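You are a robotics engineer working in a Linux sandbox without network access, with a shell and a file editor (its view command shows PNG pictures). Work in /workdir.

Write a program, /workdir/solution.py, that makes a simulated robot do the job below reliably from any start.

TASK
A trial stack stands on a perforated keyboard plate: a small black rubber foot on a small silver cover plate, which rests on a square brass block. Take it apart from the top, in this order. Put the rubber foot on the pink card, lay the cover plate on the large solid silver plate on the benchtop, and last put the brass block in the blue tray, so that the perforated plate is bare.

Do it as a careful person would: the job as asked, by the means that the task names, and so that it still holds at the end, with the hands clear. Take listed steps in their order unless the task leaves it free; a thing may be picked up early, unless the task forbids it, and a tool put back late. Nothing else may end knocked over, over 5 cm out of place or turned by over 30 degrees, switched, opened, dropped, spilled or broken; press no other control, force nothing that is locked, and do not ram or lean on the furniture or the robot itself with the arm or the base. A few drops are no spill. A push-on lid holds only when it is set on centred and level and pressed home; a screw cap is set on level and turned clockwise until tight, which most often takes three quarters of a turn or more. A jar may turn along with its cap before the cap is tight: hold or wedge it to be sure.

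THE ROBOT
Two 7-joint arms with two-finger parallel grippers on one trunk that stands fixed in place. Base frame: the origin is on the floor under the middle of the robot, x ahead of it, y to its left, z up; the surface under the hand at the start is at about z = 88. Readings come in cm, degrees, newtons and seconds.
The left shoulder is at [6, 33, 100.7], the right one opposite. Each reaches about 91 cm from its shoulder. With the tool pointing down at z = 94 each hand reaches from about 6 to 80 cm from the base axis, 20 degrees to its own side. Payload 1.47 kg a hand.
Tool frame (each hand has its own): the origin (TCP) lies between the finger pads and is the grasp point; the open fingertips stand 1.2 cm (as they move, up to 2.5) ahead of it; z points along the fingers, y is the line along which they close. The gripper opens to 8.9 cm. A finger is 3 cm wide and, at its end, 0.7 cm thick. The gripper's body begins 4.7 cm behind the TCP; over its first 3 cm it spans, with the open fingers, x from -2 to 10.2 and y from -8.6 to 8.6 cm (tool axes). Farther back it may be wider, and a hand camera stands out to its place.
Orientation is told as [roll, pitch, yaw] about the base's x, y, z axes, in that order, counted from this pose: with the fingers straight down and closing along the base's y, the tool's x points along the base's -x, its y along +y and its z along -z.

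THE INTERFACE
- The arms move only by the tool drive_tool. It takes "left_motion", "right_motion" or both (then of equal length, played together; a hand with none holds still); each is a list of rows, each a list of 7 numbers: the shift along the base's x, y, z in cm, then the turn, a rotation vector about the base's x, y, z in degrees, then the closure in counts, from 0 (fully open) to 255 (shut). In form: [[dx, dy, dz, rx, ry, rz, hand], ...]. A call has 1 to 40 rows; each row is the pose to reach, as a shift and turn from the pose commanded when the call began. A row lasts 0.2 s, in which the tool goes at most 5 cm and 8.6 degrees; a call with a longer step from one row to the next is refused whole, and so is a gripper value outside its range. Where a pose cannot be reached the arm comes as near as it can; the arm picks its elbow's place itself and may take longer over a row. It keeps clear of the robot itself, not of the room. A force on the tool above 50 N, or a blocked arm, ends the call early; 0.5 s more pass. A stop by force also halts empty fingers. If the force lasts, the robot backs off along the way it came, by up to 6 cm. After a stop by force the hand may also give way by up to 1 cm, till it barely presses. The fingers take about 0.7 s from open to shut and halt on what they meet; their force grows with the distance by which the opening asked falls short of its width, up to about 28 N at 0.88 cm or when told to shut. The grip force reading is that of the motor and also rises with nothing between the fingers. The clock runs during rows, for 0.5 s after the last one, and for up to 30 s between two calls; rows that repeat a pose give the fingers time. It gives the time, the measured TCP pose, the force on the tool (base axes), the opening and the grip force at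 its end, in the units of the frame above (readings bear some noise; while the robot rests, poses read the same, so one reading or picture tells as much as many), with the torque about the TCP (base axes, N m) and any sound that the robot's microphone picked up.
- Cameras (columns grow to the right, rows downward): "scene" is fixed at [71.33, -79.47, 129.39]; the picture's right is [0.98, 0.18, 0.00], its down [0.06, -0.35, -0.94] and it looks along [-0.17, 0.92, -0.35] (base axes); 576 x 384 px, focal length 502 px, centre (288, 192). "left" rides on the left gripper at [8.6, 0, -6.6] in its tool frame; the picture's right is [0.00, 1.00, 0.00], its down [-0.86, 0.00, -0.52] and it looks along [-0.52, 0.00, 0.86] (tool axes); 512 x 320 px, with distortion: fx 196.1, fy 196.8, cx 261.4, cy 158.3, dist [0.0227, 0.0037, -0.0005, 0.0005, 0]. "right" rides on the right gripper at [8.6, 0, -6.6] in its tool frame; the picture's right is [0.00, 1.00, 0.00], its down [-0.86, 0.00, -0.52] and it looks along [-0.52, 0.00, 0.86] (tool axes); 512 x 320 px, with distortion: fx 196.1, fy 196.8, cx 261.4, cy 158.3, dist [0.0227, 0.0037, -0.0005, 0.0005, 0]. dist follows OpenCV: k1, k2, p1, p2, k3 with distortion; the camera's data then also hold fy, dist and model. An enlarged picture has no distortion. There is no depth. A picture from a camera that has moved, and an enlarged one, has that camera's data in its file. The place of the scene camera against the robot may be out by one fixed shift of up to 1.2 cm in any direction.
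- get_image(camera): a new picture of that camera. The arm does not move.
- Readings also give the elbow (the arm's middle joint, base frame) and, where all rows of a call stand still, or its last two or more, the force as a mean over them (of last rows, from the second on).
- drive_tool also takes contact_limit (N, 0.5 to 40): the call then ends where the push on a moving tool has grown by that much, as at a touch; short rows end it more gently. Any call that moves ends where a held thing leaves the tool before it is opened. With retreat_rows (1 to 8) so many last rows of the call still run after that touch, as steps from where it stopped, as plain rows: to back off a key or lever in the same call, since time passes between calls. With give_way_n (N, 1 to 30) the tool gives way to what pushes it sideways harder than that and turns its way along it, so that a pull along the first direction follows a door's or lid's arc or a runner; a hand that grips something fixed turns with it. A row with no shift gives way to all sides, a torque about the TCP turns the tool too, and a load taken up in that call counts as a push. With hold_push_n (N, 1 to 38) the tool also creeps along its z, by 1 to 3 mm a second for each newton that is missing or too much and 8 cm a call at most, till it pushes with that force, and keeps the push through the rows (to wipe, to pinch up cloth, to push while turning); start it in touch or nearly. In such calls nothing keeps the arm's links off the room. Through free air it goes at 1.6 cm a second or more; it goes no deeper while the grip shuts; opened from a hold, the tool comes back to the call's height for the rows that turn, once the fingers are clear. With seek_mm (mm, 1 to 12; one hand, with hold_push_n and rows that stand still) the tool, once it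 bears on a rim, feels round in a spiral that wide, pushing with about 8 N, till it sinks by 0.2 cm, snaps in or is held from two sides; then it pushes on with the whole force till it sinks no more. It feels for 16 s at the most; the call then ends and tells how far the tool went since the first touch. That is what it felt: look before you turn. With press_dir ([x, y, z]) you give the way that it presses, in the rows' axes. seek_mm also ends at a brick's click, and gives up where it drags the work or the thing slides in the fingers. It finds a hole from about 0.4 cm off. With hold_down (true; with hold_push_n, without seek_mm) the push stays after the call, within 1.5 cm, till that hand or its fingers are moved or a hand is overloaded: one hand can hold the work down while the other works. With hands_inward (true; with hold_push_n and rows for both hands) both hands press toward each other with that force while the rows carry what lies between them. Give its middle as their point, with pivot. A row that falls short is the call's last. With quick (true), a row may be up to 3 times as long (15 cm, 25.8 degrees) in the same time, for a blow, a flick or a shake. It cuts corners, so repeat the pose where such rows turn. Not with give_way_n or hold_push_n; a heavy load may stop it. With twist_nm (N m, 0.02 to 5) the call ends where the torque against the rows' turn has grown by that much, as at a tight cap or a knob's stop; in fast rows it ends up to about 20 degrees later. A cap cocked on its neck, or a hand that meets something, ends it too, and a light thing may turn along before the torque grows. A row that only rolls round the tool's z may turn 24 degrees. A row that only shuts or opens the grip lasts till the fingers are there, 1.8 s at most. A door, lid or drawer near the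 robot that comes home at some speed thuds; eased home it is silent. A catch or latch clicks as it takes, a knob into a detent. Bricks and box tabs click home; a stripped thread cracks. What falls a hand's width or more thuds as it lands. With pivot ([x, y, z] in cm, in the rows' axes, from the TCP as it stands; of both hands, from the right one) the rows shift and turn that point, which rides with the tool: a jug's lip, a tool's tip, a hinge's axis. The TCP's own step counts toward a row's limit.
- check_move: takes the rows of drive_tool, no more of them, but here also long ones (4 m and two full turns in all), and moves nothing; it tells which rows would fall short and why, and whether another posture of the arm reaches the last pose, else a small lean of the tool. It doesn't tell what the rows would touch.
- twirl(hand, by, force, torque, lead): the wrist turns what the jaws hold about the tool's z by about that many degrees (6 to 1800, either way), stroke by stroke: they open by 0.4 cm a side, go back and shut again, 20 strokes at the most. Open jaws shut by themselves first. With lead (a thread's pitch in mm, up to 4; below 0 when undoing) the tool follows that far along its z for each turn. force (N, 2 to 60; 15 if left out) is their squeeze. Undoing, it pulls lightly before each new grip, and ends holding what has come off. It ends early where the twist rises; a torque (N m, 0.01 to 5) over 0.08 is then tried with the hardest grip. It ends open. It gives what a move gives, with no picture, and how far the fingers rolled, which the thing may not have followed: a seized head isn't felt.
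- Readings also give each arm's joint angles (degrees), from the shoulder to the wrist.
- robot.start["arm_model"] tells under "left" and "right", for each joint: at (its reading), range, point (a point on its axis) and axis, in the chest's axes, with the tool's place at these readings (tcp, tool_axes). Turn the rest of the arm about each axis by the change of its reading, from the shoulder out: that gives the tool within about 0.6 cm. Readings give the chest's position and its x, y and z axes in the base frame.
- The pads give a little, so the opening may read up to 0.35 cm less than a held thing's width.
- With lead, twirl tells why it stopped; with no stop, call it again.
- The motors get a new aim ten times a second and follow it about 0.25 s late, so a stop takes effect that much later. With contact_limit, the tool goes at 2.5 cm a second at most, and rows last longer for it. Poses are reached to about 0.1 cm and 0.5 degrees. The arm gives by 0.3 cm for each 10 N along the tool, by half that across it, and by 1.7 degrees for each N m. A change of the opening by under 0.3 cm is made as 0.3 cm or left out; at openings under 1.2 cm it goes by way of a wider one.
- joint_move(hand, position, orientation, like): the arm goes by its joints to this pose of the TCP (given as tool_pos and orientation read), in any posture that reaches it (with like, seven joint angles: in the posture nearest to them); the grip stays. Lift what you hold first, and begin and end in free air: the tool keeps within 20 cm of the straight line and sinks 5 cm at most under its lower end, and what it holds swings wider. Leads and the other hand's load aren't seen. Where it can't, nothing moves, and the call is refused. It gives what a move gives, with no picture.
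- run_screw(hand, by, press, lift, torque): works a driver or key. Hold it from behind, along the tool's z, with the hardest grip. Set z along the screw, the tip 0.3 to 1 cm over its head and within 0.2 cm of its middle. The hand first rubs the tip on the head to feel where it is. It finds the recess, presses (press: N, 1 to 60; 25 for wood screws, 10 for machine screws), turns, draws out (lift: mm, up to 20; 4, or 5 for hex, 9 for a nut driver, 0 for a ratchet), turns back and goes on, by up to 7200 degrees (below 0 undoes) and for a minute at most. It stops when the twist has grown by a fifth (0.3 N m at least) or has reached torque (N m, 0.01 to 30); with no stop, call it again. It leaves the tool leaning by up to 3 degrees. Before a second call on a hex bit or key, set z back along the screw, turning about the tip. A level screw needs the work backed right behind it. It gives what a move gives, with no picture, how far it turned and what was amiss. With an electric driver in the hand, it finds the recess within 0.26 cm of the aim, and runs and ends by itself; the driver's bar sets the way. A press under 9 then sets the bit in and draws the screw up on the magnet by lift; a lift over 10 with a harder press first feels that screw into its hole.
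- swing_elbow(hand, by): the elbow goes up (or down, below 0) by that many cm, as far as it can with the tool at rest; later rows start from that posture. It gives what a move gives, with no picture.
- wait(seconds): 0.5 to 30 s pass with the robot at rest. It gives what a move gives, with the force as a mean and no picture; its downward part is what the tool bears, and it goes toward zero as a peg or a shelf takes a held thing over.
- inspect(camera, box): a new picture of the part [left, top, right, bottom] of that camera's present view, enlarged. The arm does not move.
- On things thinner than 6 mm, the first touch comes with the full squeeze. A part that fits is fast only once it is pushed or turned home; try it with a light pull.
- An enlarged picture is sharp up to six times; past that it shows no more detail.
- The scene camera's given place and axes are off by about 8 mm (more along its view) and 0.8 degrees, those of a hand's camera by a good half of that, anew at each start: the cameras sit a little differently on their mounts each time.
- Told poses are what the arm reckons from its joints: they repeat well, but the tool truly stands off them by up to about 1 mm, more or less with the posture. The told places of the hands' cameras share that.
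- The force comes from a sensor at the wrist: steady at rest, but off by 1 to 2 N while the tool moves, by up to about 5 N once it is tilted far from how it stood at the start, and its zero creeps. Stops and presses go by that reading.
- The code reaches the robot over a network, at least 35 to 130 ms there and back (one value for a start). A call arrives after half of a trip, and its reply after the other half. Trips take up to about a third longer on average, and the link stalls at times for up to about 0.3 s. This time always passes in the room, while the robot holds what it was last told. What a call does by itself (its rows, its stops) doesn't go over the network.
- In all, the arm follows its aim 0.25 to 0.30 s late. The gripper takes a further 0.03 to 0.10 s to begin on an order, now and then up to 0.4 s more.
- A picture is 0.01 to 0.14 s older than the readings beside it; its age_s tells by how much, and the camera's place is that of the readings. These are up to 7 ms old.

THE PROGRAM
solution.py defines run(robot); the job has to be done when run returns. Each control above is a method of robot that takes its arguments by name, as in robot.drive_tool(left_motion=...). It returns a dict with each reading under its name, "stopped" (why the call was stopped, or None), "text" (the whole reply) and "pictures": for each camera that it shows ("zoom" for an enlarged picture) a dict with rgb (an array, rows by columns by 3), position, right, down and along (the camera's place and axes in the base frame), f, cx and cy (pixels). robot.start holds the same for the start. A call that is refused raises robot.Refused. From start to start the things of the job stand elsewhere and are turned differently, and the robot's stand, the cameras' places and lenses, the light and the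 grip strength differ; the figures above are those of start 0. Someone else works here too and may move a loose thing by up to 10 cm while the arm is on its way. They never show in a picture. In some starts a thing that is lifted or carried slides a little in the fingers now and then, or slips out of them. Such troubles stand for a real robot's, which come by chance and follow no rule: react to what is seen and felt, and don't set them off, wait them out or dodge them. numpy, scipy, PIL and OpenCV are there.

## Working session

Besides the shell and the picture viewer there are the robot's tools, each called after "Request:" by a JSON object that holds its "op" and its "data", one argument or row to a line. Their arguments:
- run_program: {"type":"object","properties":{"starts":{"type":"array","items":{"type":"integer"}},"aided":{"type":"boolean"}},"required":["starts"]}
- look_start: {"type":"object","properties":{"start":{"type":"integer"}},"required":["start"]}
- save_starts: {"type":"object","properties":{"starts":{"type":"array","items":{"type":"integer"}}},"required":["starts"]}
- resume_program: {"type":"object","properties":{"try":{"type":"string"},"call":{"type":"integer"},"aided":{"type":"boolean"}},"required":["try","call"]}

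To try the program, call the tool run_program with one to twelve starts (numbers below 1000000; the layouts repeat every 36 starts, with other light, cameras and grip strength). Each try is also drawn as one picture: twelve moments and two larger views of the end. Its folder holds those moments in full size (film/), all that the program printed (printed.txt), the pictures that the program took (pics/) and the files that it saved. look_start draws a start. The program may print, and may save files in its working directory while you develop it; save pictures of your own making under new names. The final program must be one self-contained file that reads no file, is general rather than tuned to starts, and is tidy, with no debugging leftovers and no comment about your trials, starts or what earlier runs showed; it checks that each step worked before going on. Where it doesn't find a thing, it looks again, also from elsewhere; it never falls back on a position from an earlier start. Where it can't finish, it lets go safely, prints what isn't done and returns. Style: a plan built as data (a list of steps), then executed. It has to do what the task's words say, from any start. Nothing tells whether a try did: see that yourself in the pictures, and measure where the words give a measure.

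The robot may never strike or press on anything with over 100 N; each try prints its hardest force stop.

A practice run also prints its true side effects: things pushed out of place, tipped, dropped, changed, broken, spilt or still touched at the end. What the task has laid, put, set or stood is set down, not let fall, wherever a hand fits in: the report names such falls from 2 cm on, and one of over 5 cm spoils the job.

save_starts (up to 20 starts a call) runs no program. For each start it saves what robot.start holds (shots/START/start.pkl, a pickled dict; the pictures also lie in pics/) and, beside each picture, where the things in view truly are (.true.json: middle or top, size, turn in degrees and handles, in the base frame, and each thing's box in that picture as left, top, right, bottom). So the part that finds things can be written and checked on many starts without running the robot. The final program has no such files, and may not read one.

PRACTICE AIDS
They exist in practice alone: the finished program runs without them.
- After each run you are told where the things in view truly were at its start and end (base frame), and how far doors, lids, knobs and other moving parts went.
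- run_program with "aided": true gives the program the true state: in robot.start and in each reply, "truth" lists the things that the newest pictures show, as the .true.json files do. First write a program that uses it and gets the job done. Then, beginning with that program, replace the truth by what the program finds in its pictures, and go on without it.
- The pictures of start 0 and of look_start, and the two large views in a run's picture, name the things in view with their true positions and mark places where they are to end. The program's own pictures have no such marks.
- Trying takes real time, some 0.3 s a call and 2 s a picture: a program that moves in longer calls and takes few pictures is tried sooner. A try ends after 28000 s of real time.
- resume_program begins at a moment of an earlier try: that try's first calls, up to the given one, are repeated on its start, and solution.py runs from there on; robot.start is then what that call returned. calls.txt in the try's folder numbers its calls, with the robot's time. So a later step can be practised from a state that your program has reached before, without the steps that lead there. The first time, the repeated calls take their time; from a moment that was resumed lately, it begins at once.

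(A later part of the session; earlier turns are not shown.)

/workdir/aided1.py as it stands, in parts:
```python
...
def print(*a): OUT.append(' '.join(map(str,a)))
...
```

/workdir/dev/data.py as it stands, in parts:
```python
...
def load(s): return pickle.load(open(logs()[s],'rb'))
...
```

```bash
cd /workdir && grep -n "" runs/016_start9/log.txt | cut -c1-200 | sed -n 14,140p
```

```text
14:  FIND solid plate 10 [ 70.71 -13.63  88.32] yaw -0.3 tilt 0.0 [0.84, 0.62, 0.55] [0.95, 0.63, 0.59]
15:  FIND cover plate 2 [61.51  4.26 90.11] yaw 0.5 tilt 0.8 [0.56, 0.31, 0.3] [0.86, 0.71, 0.39]
16:    r 57.2 5 [56.79, -3.16, 99.16] [20.  33.1  0. ] F [-0.4, -0.1, 0.0] gap 8.87 0.1  
17:    r 58.7 3 [53.12, 6.79, 99.04] [20.3 33.1  0.1] F [-0.2, 0.2, 0.2] gap 8.87 0.1  
18:  FIND rubber foot 2 [61.53  4.22 90.54] yaw 0.0 tilt 0.0 [0.81, 0.47, 0.43] [0.98, 0.58, 0.56]
19:  FIND cover plate 2 [61.49  4.1  90.09] yaw 0.1 tilt 0.8 [0.66, 0.11, 0.11] [0.96, 0.54, 0.61]
20: PLACED? rubber foot False
21: GRASP rubber foot ('left', 1.95, 3.0, array([ 0.01, -0.05,  1.79]), array([-75.,   6.,  -0.])) 1.8
22:    r 63.8 14 [33.97, -50.09, 114.0] [-24.8   9.9   0.2] F [-0.2, -0.1, 0.0] gap 8.87 0.0  
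23:    l 68.4 19 [61.63, 4.11, 96.35] [-75.    5.8   0.1] F [0.0, 0.2, 0.0] gap 2.96 0.0  
24:  FIND rubber foot 1 [61.4   4.47 90.54] yaw 0.0 tilt 0.0 [0.66, 0.42, 0.4] [0.96, 0.5, 0.71]
25:    l 69.5 1 [61.33, 4.45, 95.36] [-75.    5.9   0.2] F [0.0, 0.2, 0.1] gap 2.96 0.1  
26:    l 73.1 14 [61.43, 4.46, 92.52] [-75.    6.2  -0.3] F [0.0, 0.6, 0.7] gap 2.96 0.1 T stopped in row 15 (left hand): the force on the tool changed by as much as was asked; the 
27:    l 74.1 1 [61.42, 4.44, 92.54] [-75.    5.9   0.1] F [-0.1, 0.5, 0.6] gap 2.99 0.2  
28:    l 75.3 1 [61.41, 4.45, 92.56] [-75.    5.9   0.1] F [-0.3, 0.4, 0.6] gap 1.84 19.9  
29:    l 76.5 2 [61.4, 4.46, 93.77] [-75.    5.9   0.1] F [0.0, 0.0, 0.0] gap 1.84 19.7  
30:    l 80.5 16 [43.45, 7.92, 91.73] [-75.    5.9   0.1] F [0.0, 0.0, 0.3] gap 1.84 19.3  
31:  FIND pink card 1 [43.44  8.09 88.02] yaw 179.9 tilt 0.0 [0.51, 0.38, 0.37] [1.0, 0.63, 0.62]
32:    l 82.5 7 [43.52, 7.96, 90.77] [-75.    5.8   0.1] F [-0.2, -0.2, 0.1] gap 1.84 19.4 T stopped in row 7 (left hand): the force on the tool changed by as much as was asked; the c
33:    l 83.8 1 [43.52, 7.95, 90.77] [-75.    5.8   0.1] F [-0.1, 0.0, 0.3] gap 3.13 0.2  
34:    l 85.5 5 [43.51, 7.94, 94.76] [-75.    5.9   0.1] F [0.2, 0.5, -0.2] gap 3.13 0.1  
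35:    l 88.7 12 [38.67, 15.31, 98.03] [-20.2  33.1  -0.1] F [-0.2, 0.0, 0.0] gap 8.87 0.1  
36:    l 90.2 3 [35.02, 5.38, 97.95] [-20.3  33.1   0. ] F [0.0, 0.1, 0.0] gap 8.87 0.0  
37:  FIND rubber foot 2 [43.56  7.8  88.67] yaw -0.0 tilt 0.0 [0.89, 0.19, 0.16] [1.0, 0.21, 0.42]
38:  FIND pink card 2 [43.48  8.   88.02] yaw 0.0 tilt 0.0 [0.88, 0.55, 0.55] [1.0, 0.57, 0.56]
39: PLACED? rubber foot True
40:    l 92.3 5 [52.47, 0.39, 102.42] [-16.4  33.   -0. ] F [-0.1, 0.2, 0.2] gap 8.87 0.2  
41:    l 93.9 3 [55.96, 12.23, 102.32] [-16.4  33.1   0. ] F [-0.1, 0.1, -0.4] gap 8.87 0.1  
42:  FIND cover plate 2 [61.81  4.35 90.08] yaw -0.9 tilt 0.7 [0.62, 0.16, 0.13] [0.97, 0.4, 0.46]
43: PLACED? cover plate False
44: GRASP cover plate ('right', 7.36, 8.88, array([ 0.  , -0.8 ,  0.64]), array([89.1,  0.4, -0.5])) 0.1
45:    l 97.9 11 [34.02, 49.93, 114.01] [24.8  9.7 -0.1] F [0.3, 0.2, 0.2] gap 8.87 0.0  
46:    r 103.2 22 [61.81, 3.6, 94.78] [89.3  0.6 -0.5] F [-0.6, 0.1, 0.3] gap 8.87 0.0  
47:  FIND cover plate 1 [61.95  4.23 90.08] yaw -1.2 tilt 0.6 [0.55, 0.19, 0.18] [0.96, 0.44, 0.32]
48:    r 104.6 1 [61.9, 3.46, 93.19] [89.   0.3 -0.5] F [-0.4, 0.0, 0.0] gap 8.87 0.1  
49:    r 108.2 14 [61.91, 3.41, 90.09] [88.9  0.3 -0.5] F [0.1, 0.2, -0.2] gap 8.87 0.1 T 
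50:    r 109.4 2 [61.93, 3.42, 90.65] [88.9  0.3 -0.5] F [-0.1, 0.1, 0.0] gap 8.87 0.1  
51:    r 110.8 1 [61.92, 3.41, 90.66] [88.9  0.3 -0.5] F [-0.4, 0.1, 0.4] gap 7.36 20.4  
52:    r 112.0 2 [61.93, 3.45, 92.26] [89.   0.4 -0.5] F [-0.3, 0.0, 0.3] gap 7.36 19.4  
53:    r 116.3 17 [70.67, -14.48, 92.17] [89.1 -0.1 -0.3] F [-0.4, 0.7, -1.3] gap 7.36 20.1  
54:  FIND solid plate 1 None [0.23, 0.2, 0.19] [0.66, 0.53, 0.67]
55:    r 119.3 10 [71.34, -14.27, 92.2] [139.1  -0.   -0.2] F [0.2, 0.7, -0.5] gap 7.36 20.5  
56:  FIND solid plate 2 None [0.32, 0.31, 0.3] [0.63, 0.82, 0.73]
57:    r 124.3 19 [70.07, -14.13, 92.19] [39.4 -0.   0. ] F [-0.2, 0.0, -0.1] gap 7.36 19.9  
58:  FIND solid plate 3 [ 72.79 -22.97  88.32] yaw 8.3 tilt 0.0 [0.48, 0.37, 0.34] [0.87, 0.68, 0.52]
59:    r 127.3 9 [72.13, -23.53, 92.26] [38.9 -0.   0. ] F [0.3, -0.1, 1.6] gap 7.36 19.9  
60:  FIND solid plate 1 None [0.24, 0.22, 0.21] [0.65, 0.48, 0.46]
61:    r 130.4 10 [72.76, -23.79, 92.24] [89.3 -0.1 -0.3] F [-0.2, 0.1, 0.4] gap 7.36 19.7  
62:  FIND solid plate 2 [ 72.4  -27.89  88.32] yaw 5.3 tilt 0.0 [0.41, 0.27, 0.25] [0.98, 0.6, 0.48]
63:    r 133.8 11 [71.73, -28.32, 92.13] [29.4 -0.4  0.2] F [-0.3, 0.1, -0.3] gap 7.36 19.6  
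64:  FIND solid plate 1 [ 72.44 -27.86  88.32] yaw 5.2 tilt 0.0 [0.31, 0.26, 0.24] [0.89, 0.77, 0.73]
65:    r 136.1 18 [71.76, -28.29, 91.17] [29.4 -0.5  0.2] F [0.1, 0.0, -0.1] gap 7.36 19.9 T stopped in row 7 (right hand): the force on the tool changed by as much as was asked; the 
66:    r 137.3 1 [71.66, -28.24, 91.13] [29.4 -0.4  0.2] F [0.0, 0.0, 0.2] gap 8.69 0.0  
67:    r 139.1 5 [71.65, -28.28, 95.17] [29.4 -0.4  0.2] F [-0.2, -0.3, -0.1] gap 8.69 0.1  
68:    r 141.5 8 [65.17, -34.4, 101.29] [ 2.1 33.1  0.3] F [0.0, 0.0, 0.1] gap 8.69 0.1  
69:    r 143.1 3 [64.6, -22.14, 101.31] [ 2.6 32.8 -0.1] F [0.1, 0.2, 0.5] gap 8.69 0.1  
70:  FIND cover plate 2 [ 72.33 -27.99  88.7 ] yaw -60.5 tilt 0.4 [0.42, 0.24, 0.24] [0.84, 0.41, 0.4]
71:  FIND solid plate 2 [ 72.38 -27.9   88.32] yaw 5.4 tilt 0.0 [0.81, 0.61, 0.54] [0.95, 0.71, 0.73]
72: PLACED? cover plate True
73:    r 146.1 5 [56.68, -3.42, 100.01] [20.8 33.2 -0.5] F [-0.1, 0.1, 0.4] gap 8.69 0.0  
74:    r 147.5 3 [52.8, 7.01, 99.99] [20.5 32.8  0.2] F [-0.1, 0.2, 0.2] gap 8.69 0.1  
75:  FIND brass block 2 None [0.13, 0.12, 0.11] [0.11, 0.25, 0.3]
76:    r 149.2 4 [49.41, 9.5, 113.38] [20.2 33.3 -0.1] F [0.0, 0.0, 0.5] gap 8.69 0.1  
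77:    r 151.1 5 [55.84, -7.73, 113.32] [20.3 32.8 -0. ] F [-0.1, -0.3, 0.2] gap 8.69 0.1  
78:    r 152.9 4 [64.79, -12.57, 99.5] [ 7.7 33.1  0.2] F [-0.2, 0.0, 0.4] gap 8.69 0.1  
79:    r 154.4 3 [66.43, -23.53, 99.56] [ 7.8 33.1  0.2] F [-0.6, -0.2, 0.0] gap 8.69 0.1  
80:  FIND brass block 2 [ 72.77 -17.4   89.68] yaw 2.2 tilt 0.0 [0.89, 0.36, 0.35] [0.99, 0.24, 0.6]
81:  FIND solid plate 2 [ 72.4  -27.9   88.32] yaw 5.4 tilt 0.0 [0.81, 0.59, 0.54] [0.92, 0.63, 0.66]
82: PLACED? brass block False
83: GRASP brass block ('right', 4.0, 5.8, array([-0.  , -0.09,  0.96]), array([92.2,  3. ,  0. ])) 0.1
84:    r 159.1 17 [72.76, -17.45, 94.65] [92.5  2.9  0.2] F [-0.2, 0.1, 0.1] gap 5.88 0.1  
85:  FIND brass block 1 [ 72.81 -17.19  89.68] yaw 2.0 tilt 0.0 [0.84, 0.37, 0.3] [0.95, 0.27, 0.38]
86:    r 160.2 1 [72.82, -17.25, 93.32] [92.4  3.  -0.4] F [-0.1, 0.0, 0.0] gap 5.88 0.1  
87:    r 163.8 14 [72.79, -17.3, 90.39] [92.2  3.  -0.1] F [0.0, 0.2, 0.3] gap 5.88 0.0 T 
88:    r 164.8 1 [72.78, -17.28, 90.68] [92.2  3.2  0.3] F [-0.2, 0.1, 0.4] gap 5.88 0.0  
89:    r 166.2 1 [72.79, -17.26, 90.7] [92.2  2.9  0.5] F [-0.6, 0.0, 0.5] gap 4.0 20.0  
90:    r 167.6 3 [72.81, -17.31, 93.47] [92.2  2.9  0.4] F [-0.2, 0.0, -1.3] gap 4.0 20.0  
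91:    r 174.2 29 [39.16, -23.81, 93.55] [92.1  2.8  0.4] F [0.0, 0.1, -1.4] gap 4.0 20.5  
92:  FIND blue tray 1 [ 39.17 -23.53  90.02] yaw 145.4 tilt 0.0 [0.62, 0.42, 0.38] [0.96, 0.71, 0.5]
93:    r 177.6 17 [39.2, -23.83, 91.08] [92.1  2.9  0.4] F [0.3, -0.2, 0.4] gap 4.0 20.4 T stopped in row 13 (right hand): the force on the tool changed by as much as was asked; the
94:    r 178.8 1 [39.2, -23.83, 91.08] [92.1  2.9  0.4] F [-0.2, 0.0, 0.5] gap 5.29 0.1  
95:    r 180.6 5 [39.17, -23.8, 95.07] [92.1  2.9  0.3] F [-0.3, 0.0, 0.3] gap 5.29 0.1  
96:    r 184.8 17 [33.01, -30.38, 98.86] [ 9.  33.1  0.4] F [-0.4, 0.2, 0.4] gap 8.87 0.1  
97:    r 186.2 3 [31.23, -19.44, 98.95] [ 9.7 33.  -0.2] F [-0.4, 0.0, 0.5] gap 8.87 0.0  
98:  FIND brass block 2 [ 39.22 -23.98  90.02] yaw 2.1 tilt 0.0 [0.9, 0.36, 0.33] [1.0, 0.61, 0.97]
99:  FIND blue tray 2 [ 39.24 -23.62  90.02] yaw 145.0 tilt 0.0 [0.86, 0.51, 0.49] [0.95, 0.52, 0.63]
100: PLACED? brass block True
101:    r 188.3 5 [39.89, -0.12, 97.65] [28.1 32.7  0.2] F [-0.2, -0.1, 0.3] gap 8.87 0.1  
102:    r 189.8 3 [34.85, 9.1, 97.62] [28.6 33.  -0.3] F [-0.3, -0.2, 0.4] gap 8.87 0.0  
103:  FIND rubber foot 2 [43.69  7.61 88.69] yaw 0.0 tilt 0.0 [0.91, 0.2, 0.14] [1.0, 0.25, 0.56]
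104:  FIND pink card 2 [43.61  7.83 88.02] yaw -0.1 tilt 0.0 [0.86, 0.56, 0.52] [1.0, 0.58, 0.57]
105: PLACED? rubber foot True
106:    r 192.8 10 [64.57, -22.24, 100.9] [ 2.8 33.3 -0. ] F [-0.4, 0.3, 0.3] gap 8.87 0.1  
107:    r 195.1 3 [65.03, -34.4, 101.05] [ 2.5 33.1  0. ] F [-0.4, 0.1, 0.2] gap 8.87 0.2  
108:  FIND cover plate 2 [ 72.31 -27.99  88.67] yaw -60.5 tilt 1.1 [0.43, 0.24, 0.24] [0.82, 0.45, 0.41]
109:  FIND solid plate 2 [ 72.37 -27.9   88.32] yaw 5.3 tilt 0.0 [0.82, 0.6, 0.54] [0.95, 0.69, 0.72]
110: PLACED? cover plate True
111:    r 197.9 1 [65.03, -34.41, 101.04] [ 2.5 33.1  0. ] F [-0.2, 0.2, 0.3] gap 8.87 0.1  
112:    r 200.5 9 [33.96, -50.08, 113.97] [-25.   10.1   0.2] F [0.0, 0.2, 0.3] gap 8.87 0.0  
```

View /workdir/runs/016_start9/film.png

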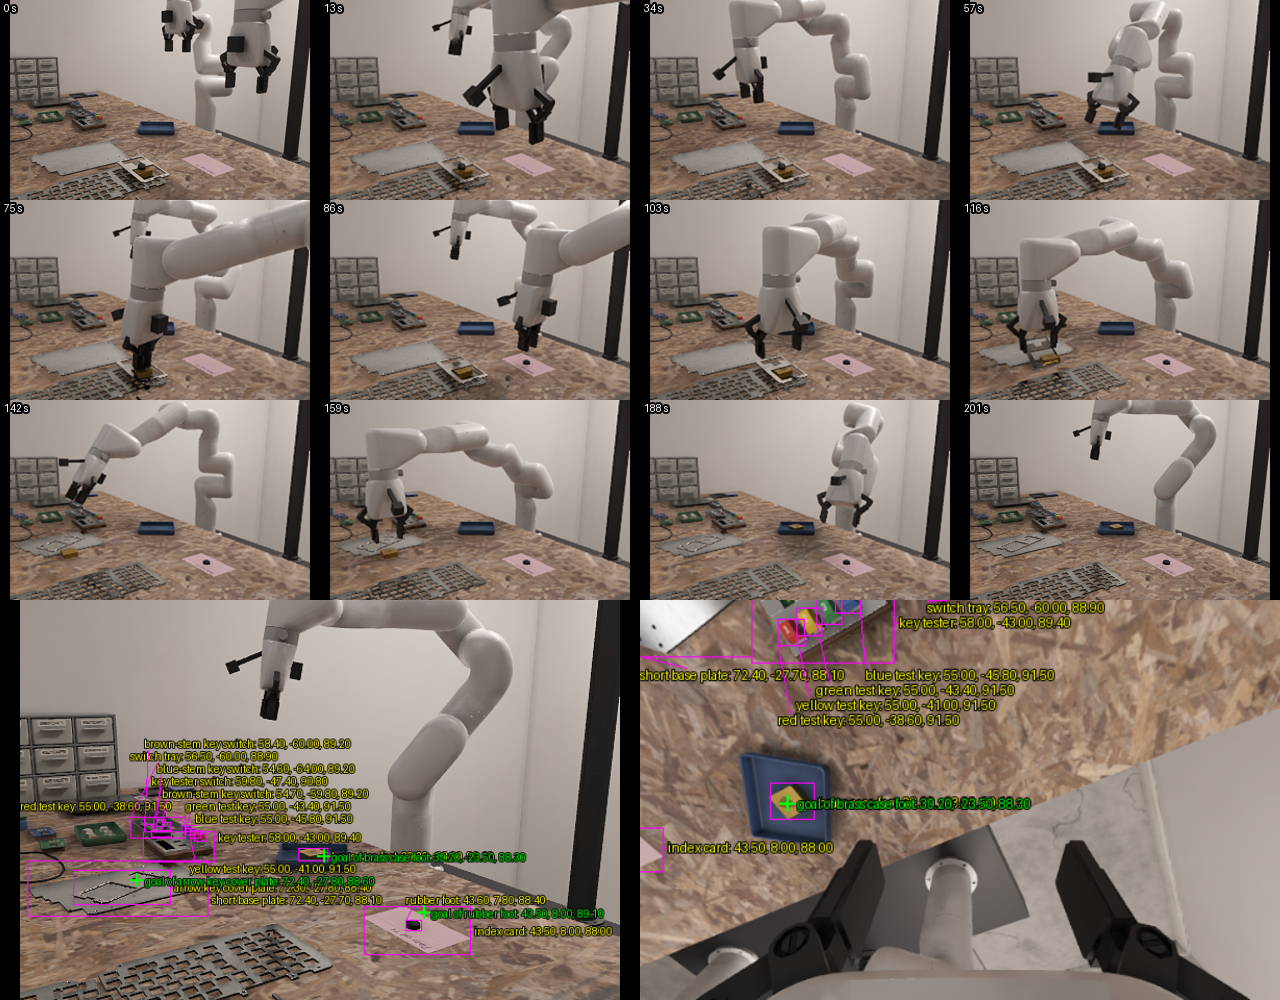

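```bash
cd /workdir && ls runs/016_start9/film runs/016_start9/pics | head -70; sed -n 48,66p runs/016_start9/calls.txt | cut -c1-150
```

```text
runs/016_start9/film:
00_0s.png
01_13s.png
02_34s.png
03_57s.png
04_75s.png
05_86s.png
06_103s.png
07_116s.png
08_142s.png
09_159s.png
10_188s.png
11_201s.png

runs/016_start9/pics:
000_left.json
000_left.png
000_right.json
000_right.png
000_scene.json
000_scene.png
005_left.json
005_left.png
008_left.json
008_left.png
010_left.json
010_left.png
013_left.json
013_left.png
015_left.json
015_left.png
019_right.json
019_right.png
022_right.json
022_right.png
024_right.json
024_right.png
027_right.json
027_right.png
029_right.json
029_right.png
032_right.json
032_right.png
034_right.json
034_right.png
038_left.json
038_left.png
048_left.json
048_left.png
054_left.json
054_left.png
056_left.json
056_left.png
059_left.json
059_left.png
061_left.json
061_left.png
066_right.json
066_right.png
075_right.json
075_right.png
077_right.json
077_right.png
080_right.json
080_right.png
082_right.json
082_right.png
084_right.json
084_right.png
087_right.json
48 94.0 s get_image
49 97.9 s drive_tool
50 103.2 s drive_tool
51 103.3 s get_image
52 104.6 s drive_tool
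53 108.2 s drive_tool
54 109.4 s drive_tool
55 110.8 s drive_tool
56 112.0 s drive_tool
57 116.3 s drive_tool
58 116.3 s get_image
59 119.3 s drive_tool
60 119.4 s get_image
61 124.3 s drive_tool
62 124.3 s get_image
63 127.3 s drive_tool
64 127.4 s get_image
65 130.4 s drive_tool
66 130.5 s get_image
```

```bash
cd /workdir && python3 -c "
import cv2,numpy as np
d='runs/016_start9/'
a=[cv2.resize(cv2.imread(d+'pics/%s_right.png'%n),(768,480)) for n in ('066','075','077','080','082')]
f=cv2.imread(d+'film/07_116s.png');print(f.shape)
h,w=f.shape[:2]
a.append(cv2.resize(f[int(h*.55):int(h*.95),:int(w*.43)],(768,480),interpolation=cv2.INTER_CUBIC))
cv2.imwrite('v/a.png',np.vstack([np.hstack(a[i:i+2]) for i in (0,2,4)]))
"
```

```text
(400, 640, 3)
```

View /workdir/v/a.png

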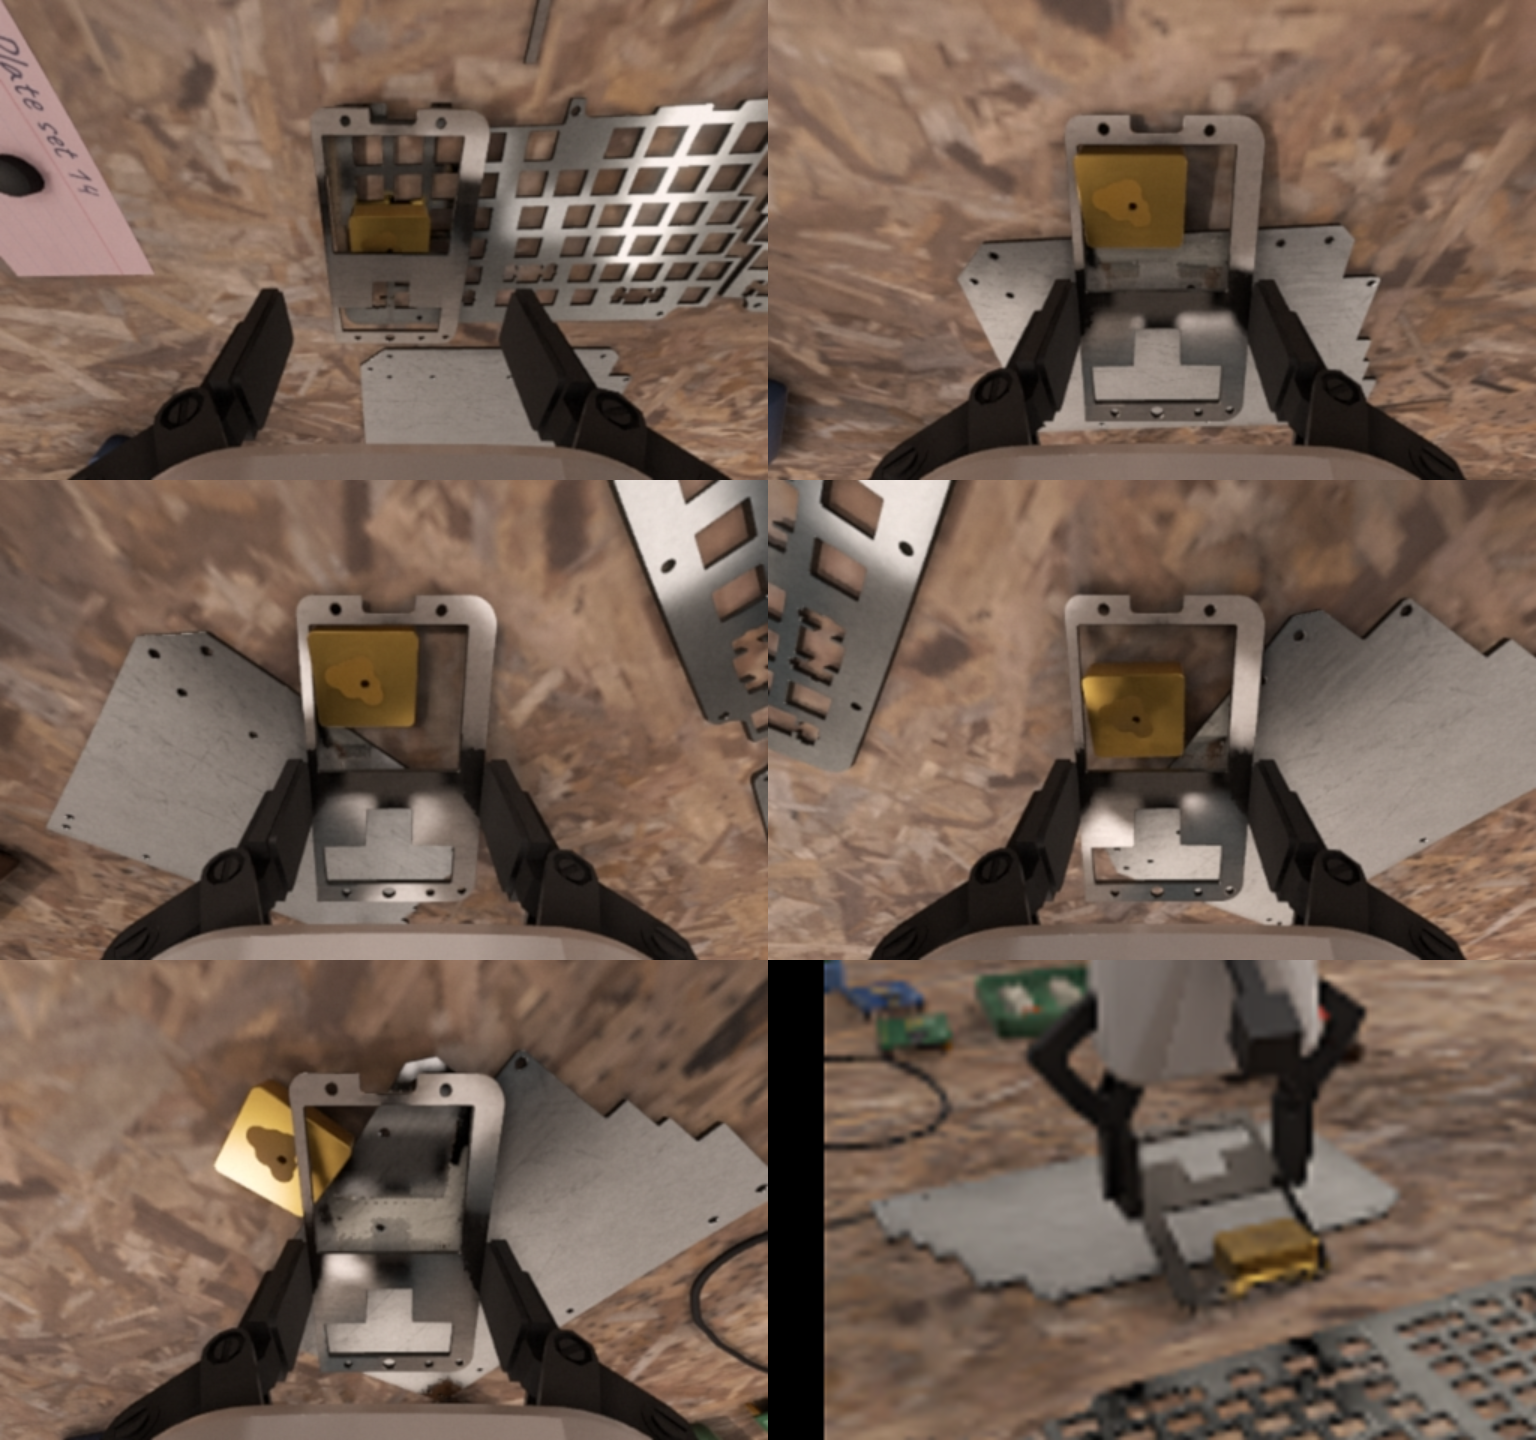

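```bash
cd /workdir && cat > dev/held.py <<'E'
import sys,pickle,glob,cv2,numpy as np
ims=[]
for d in sorted(sum([glob.glob(p) for p in sys.argv[2:]],[])):
    try: L=pickle.load(open(d+'/log.pkl','rb'))
    except Exception as e: continue
    for l in L:
        if l['shape']==sys.argv[1] and len(l['views'])==1:
            im=l['views'][0][0]['rgb'][20:310,130:390,::-1].copy()
            cv2.putText(im,d.split('/')[1],(3,15),0,.5,(0,255,0));ims.append(im)
print(len(ims))
while len(ims)%7: ims.append(0*ims[0])
cv2.imwrite('v/a.png',np.vstack([np.hstack(ims[i:i+7]) for i in range(0,len(ims),7)]))
E
python3 dev/held.py 'solid plate' 'runs/009*' 'runs/010*' 'runs/016*'
```

```text
24
```

View /workdir/v/a.png

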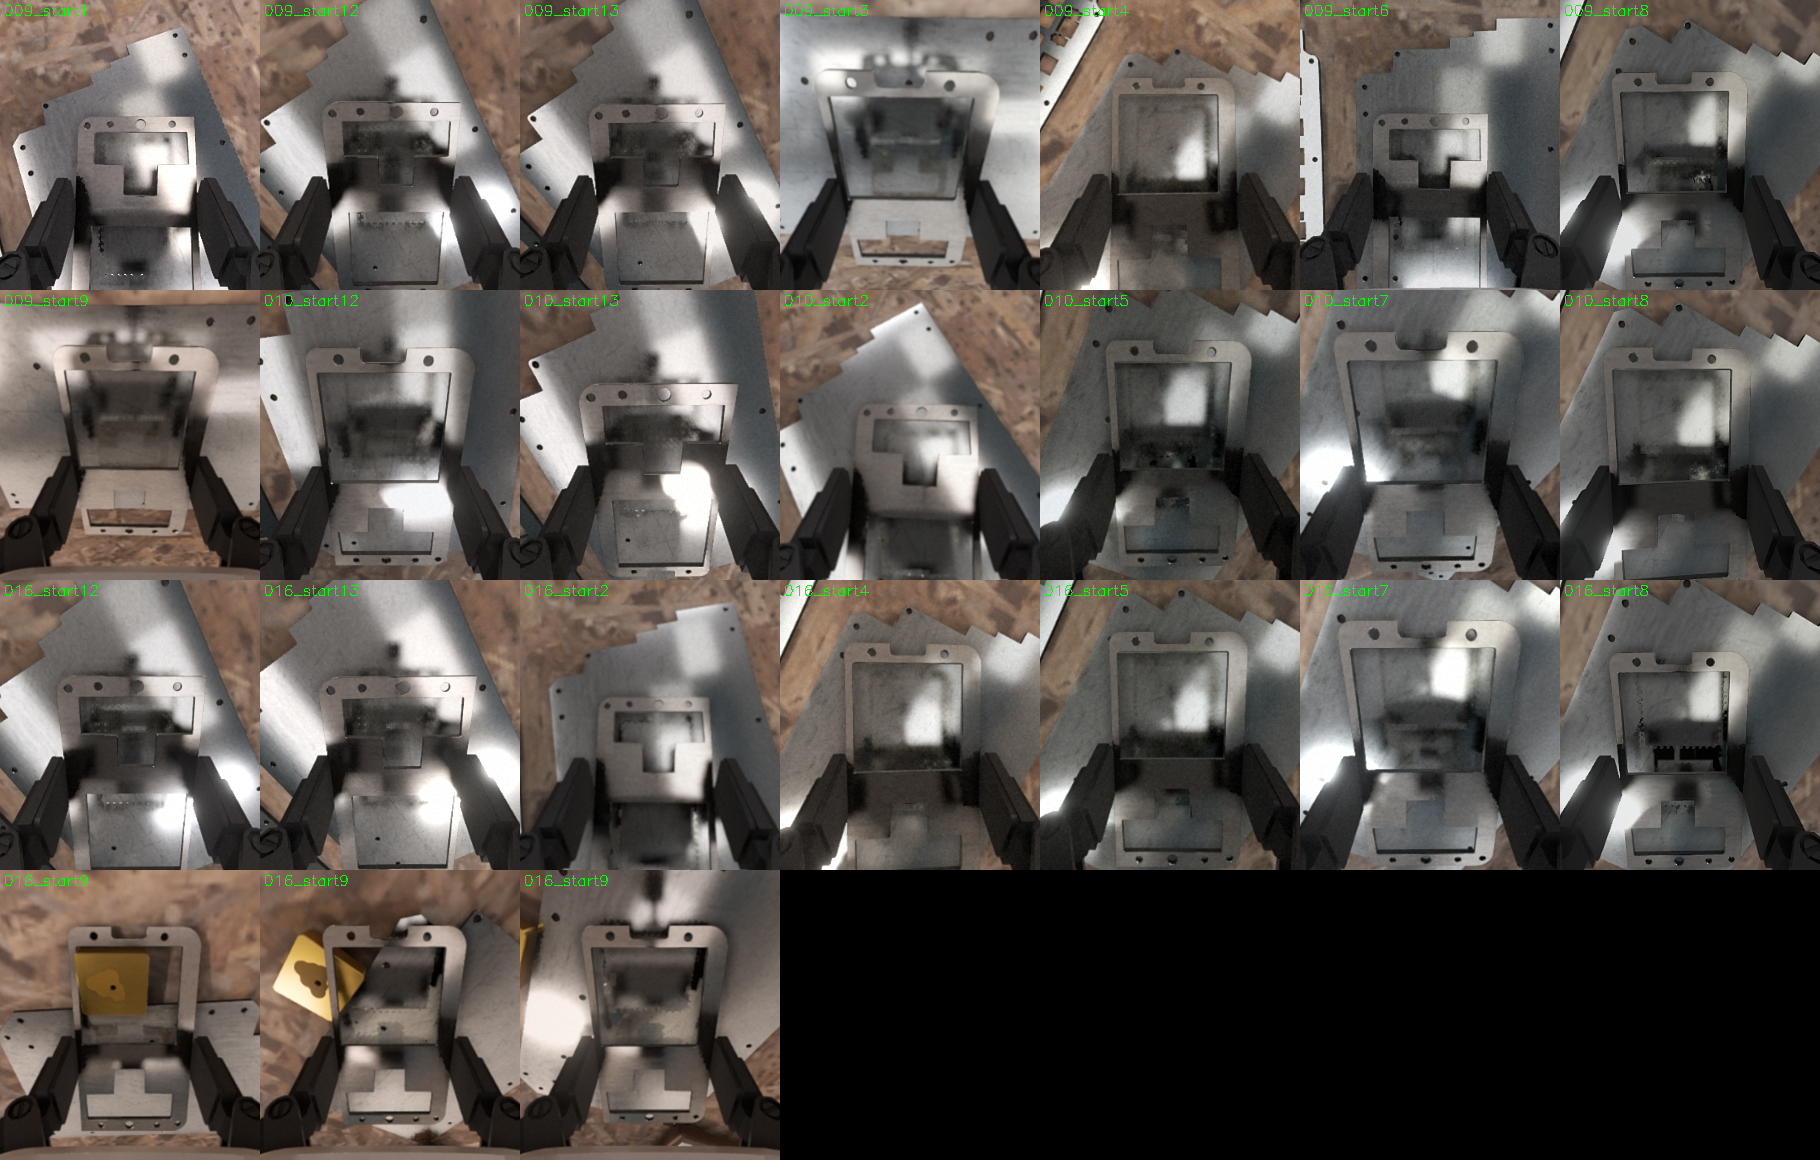

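```bash
cd /workdir && python3 dev/held.py 'blue tray' 'runs/009*' 'runs/010*' 'runs/016*'; for s in 2 8 7; do echo == $s; grep -B4 -A9 "left the" runs/016_start$s/log.txt | cut -c1-150 | grep -v "gap 8.8" | grep -E "left the|FIND|GRASP|gap [0-9.]* (19|2[0-9])"; done
```

```text
22
== 2
    l 107.7 1 [76.34, 13.65, 91.21] [-90.7  41.1   4. ] F [-0.5, 0.0, -0.7] gap 7.4 27.6  
    l 108.9 2 [76.36, 13.68, 93.1] [-90.7  41.1   4. ] F [-0.2, 0.4, -1.3] gap 7.4 27.4  
    l 111.0 15 [78.86, 8.03, 93.14] [-61.3  41.3   3.9] F [-0.2, 0.1, -0.4] gap 0.0 22.9  stopped in row 6 (left hand): the held thing left the tool; 
    l 112.8 5 [78.82, 8.01, 97.17] [-61.3  41.3   3.8] F [-0.6, 0.0, -0.9] gap 0.0 22.2  
  FIND cover plate 2 [78.08 11.07 89.57] yaw 15.2 tilt 7.6 [0.6, 0.21, 0.2] [0.92, 0.48, 0.3]
 GRASP cover plate ('left', 7.36, 8.88, array([ 0.  , -0.42,  1.18]), array([-75.1,  34.4,   0.5])) 0.1
  FIND cover plate 1 [78.04 11.12 89.57] yaw 15.0 tilt 7.7 [0.35, 0.18, 0.15] [0.93, 0.52, 0.54]
    l 129.4 1 [78.15, 10.62, 90.75] [-75.1  34.3   0.5] F [-0.3, -0.1, -0.2] gap 7.36 27.7  
    l 130.9 3 [78.15, 10.65, 92.9] [-75.1  34.3   0.5] F [-0.1, -0.1, -1.1] gap 7.36 27.5  
    l 133.7 13 [81.54, 2.49, 92.91] [-27.6  39.5   0.1] F [-0.6, 0.3, -0.7] gap 0.0 22.6  stopped in row 9 (left hand): the held thing left the tool; 
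    l 135.5 5 [81.56, 2.44, 96.91] [-27.6  39.5   0.1] F [-0.2, 0.2, -0.3] gap 0.0 22.1  
  FIND cover plate 2 [80.25  4.86 88.72] yaw 49.1 tilt 0.8 [0.49, 0.22, 0.21] [0.9, 0.47, 0.4]
  FIND solid plate 2 [85.7  -3.61 88.44] yaw -0.3 tilt 0.0 [0.68, 0.58, 0.5] [0.91, 0.67, 0.6]
 GRASP cover plate ('left', 7.36, 8.88, array([ 0.  , -0.42,  1.18]), array([-41.4,  41.5,   0.8])) 0.2
  FIND cover plate 1 None [0.18, 0.18, 0.18] [0.57, 0.7, 0.77]
== 8
    r 114.4 1 [71.68, 3.4, 91.3] [90.3 33.3 -0.8] F [-0.1, -0.3, 0.1] gap 7.36 27.6  
    r 115.7 2 [71.7, 3.4, 92.83] [90.3 33.4 -0.8] F [-0.2, -0.2, -0.5] gap 7.36 27.8  
    r 118.0 17 [74.91, -3.55, 93.01] [66.2 33.1 -0.7] F [-0.2, 0.2, 0.4] gap 0.0 21.6  stopped in row 7 (right hand): the held thing left the tool; th
    r 119.8 5 [74.9, -3.58, 96.98] [66.3 33.1 -0.8] F [0.1, -0.2, -0.2] gap 0.0 22.8  
  FIND cover plate 2 [75.05 -1.03 89.42] yaw -16.4 tilt 10.8 [0.58, 0.25, 0.21] [0.96, 0.57, 0.36]
 GRASP cover plate ('right', 7.36, 8.88, array([ 0.  , -1.06,  1.18]), array([64.9, 38.4, 13.8])) 0.1
  FIND cover plate 1 [75.01 -1.03 89.42] yaw -16.4 tilt 10.7 [0.29, 0.18, 0.13] [0.97, 0.66, 0.55]
    r 135.8 1 [74.94, -2.16, 91.48] [64.9 38.1 13.9] F [0.0, -0.4, 0.1] gap 7.36 27.9  
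    r 137.2 3 [74.87, -2.12, 93.68] [64.9 38.1 13.9] F [-0.1, -0.3, -0.4] gap 7.36 28.0  
    r 139.3 11 [77.19, -7.79, 93.31] [50.  38.4  7.1] F [0.0, -0.2, 0.2] gap 0.0 23.0  stopped in row 6 (right hand): the held thing left the tool; th
    r 141.2 5 [77.23, -7.84, 97.3] [50.1 38.4  7.1] F [0.0, -0.2, 0.0] gap 0.0 22.7  
  FIND cover plate 2 [75.9  -4.65 88.67] yaw -30.3 tilt 0.8 [0.58, 0.24, 0.23] [0.91, 0.34, 0.43]
  FIND solid plate 2 [ 80.7  -13.44  88.44] yaw -0.1 tilt 0.0 [0.8, 0.55, 0.5] [0.92, 0.59, 0.62]
 GRASP cover plate ('right', 7.36, 8.88, array([ 0.  , -0.45,  1.02]), array([59.9, 18.5, -0.6])) 0.1
  FIND cover plate 1 [75.82 -4.67 88.67] yaw -30.2 tilt 0.3 [0.47, 0.15, 0.13] [0.94, 0.68, 0.65]
    r 184.7 1 [71.13, 4.48, 91.4] [-0.2 17.8 -0.2] F [0.0, -0.5, 1.9] gap 4.0 27.8  
    r 186.0 3 [71.12, 4.38, 94.09] [-0.2 17.8 -0.2] F [0.0, -0.3, -0.3] gap 0.0 17.3  stopped in row 4 (right hand): the held thing left the tool; the
  FIND brass block 2 [71.29  4.32 90.02] yaw -0.6 tilt 0.0 [0.8, 0.34, 0.34] [0.84, 0.26, 0.41]
 GRASP brass block ('right', 4.0, 5.8, array([-0.29,  0.  ,  1.23]), array([-0.6, 18. , -0. ])) 0.1
  FIND brass block 1 [71.42  4.38 90.02] yaw -1.5 tilt 0.0 [0.8, 0.36, 0.25] [0.75, 0.36, 0.34]
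== 7
    l 75.1 1 [66.44, 4.36, 92.61] [-75.1   5.9   0. ] F [0.0, -0.1, 1.0] gap 1.84 24.7  
    l 76.3 2 [66.47, 4.38, 93.84] [-75.1   5.9   0. ] F [0.3, 0.0, 0.2] gap 1.84 25.3  
    l 79.3 16 [52.98, 7.05, 91.83] [-75.1   5.9   0.1] F [0.3, 0.3, 0.2] gap 0.0 20.3  stopped in row 13 (left hand): the held thing left the tool; th
    l 81.1 5 [52.96, 7.06, 95.88] [-75.2   5.9   0.1] F [0.2, 0.0, 0.3] gap 0.0 19.9  
  FIND rubber foot 2 [55.72  7.6  88.71] yaw 0.0 tilt 0.0 [0.85, 0.28, 0.26] [1.0, 0.5, 0.52]
  FIND pink card 2 [48.6   8.05 88.02] yaw -0.0 tilt 0.0 [0.88, 0.57, 0.54] [1.0, 0.59, 0.57]
 GRASP rubber foot ('left', 1.95, 3.0, array([ 0.  , -0.  ,  1.65]), array([-30.,   0.,  -0.])) 0.2
  FIND rubber foot 1 [55.6   7.51 88.71] yaw 0.0 tilt 0.0 [0.86, 0.24, 0.22] [1.0, 0.38, 0.42]
```

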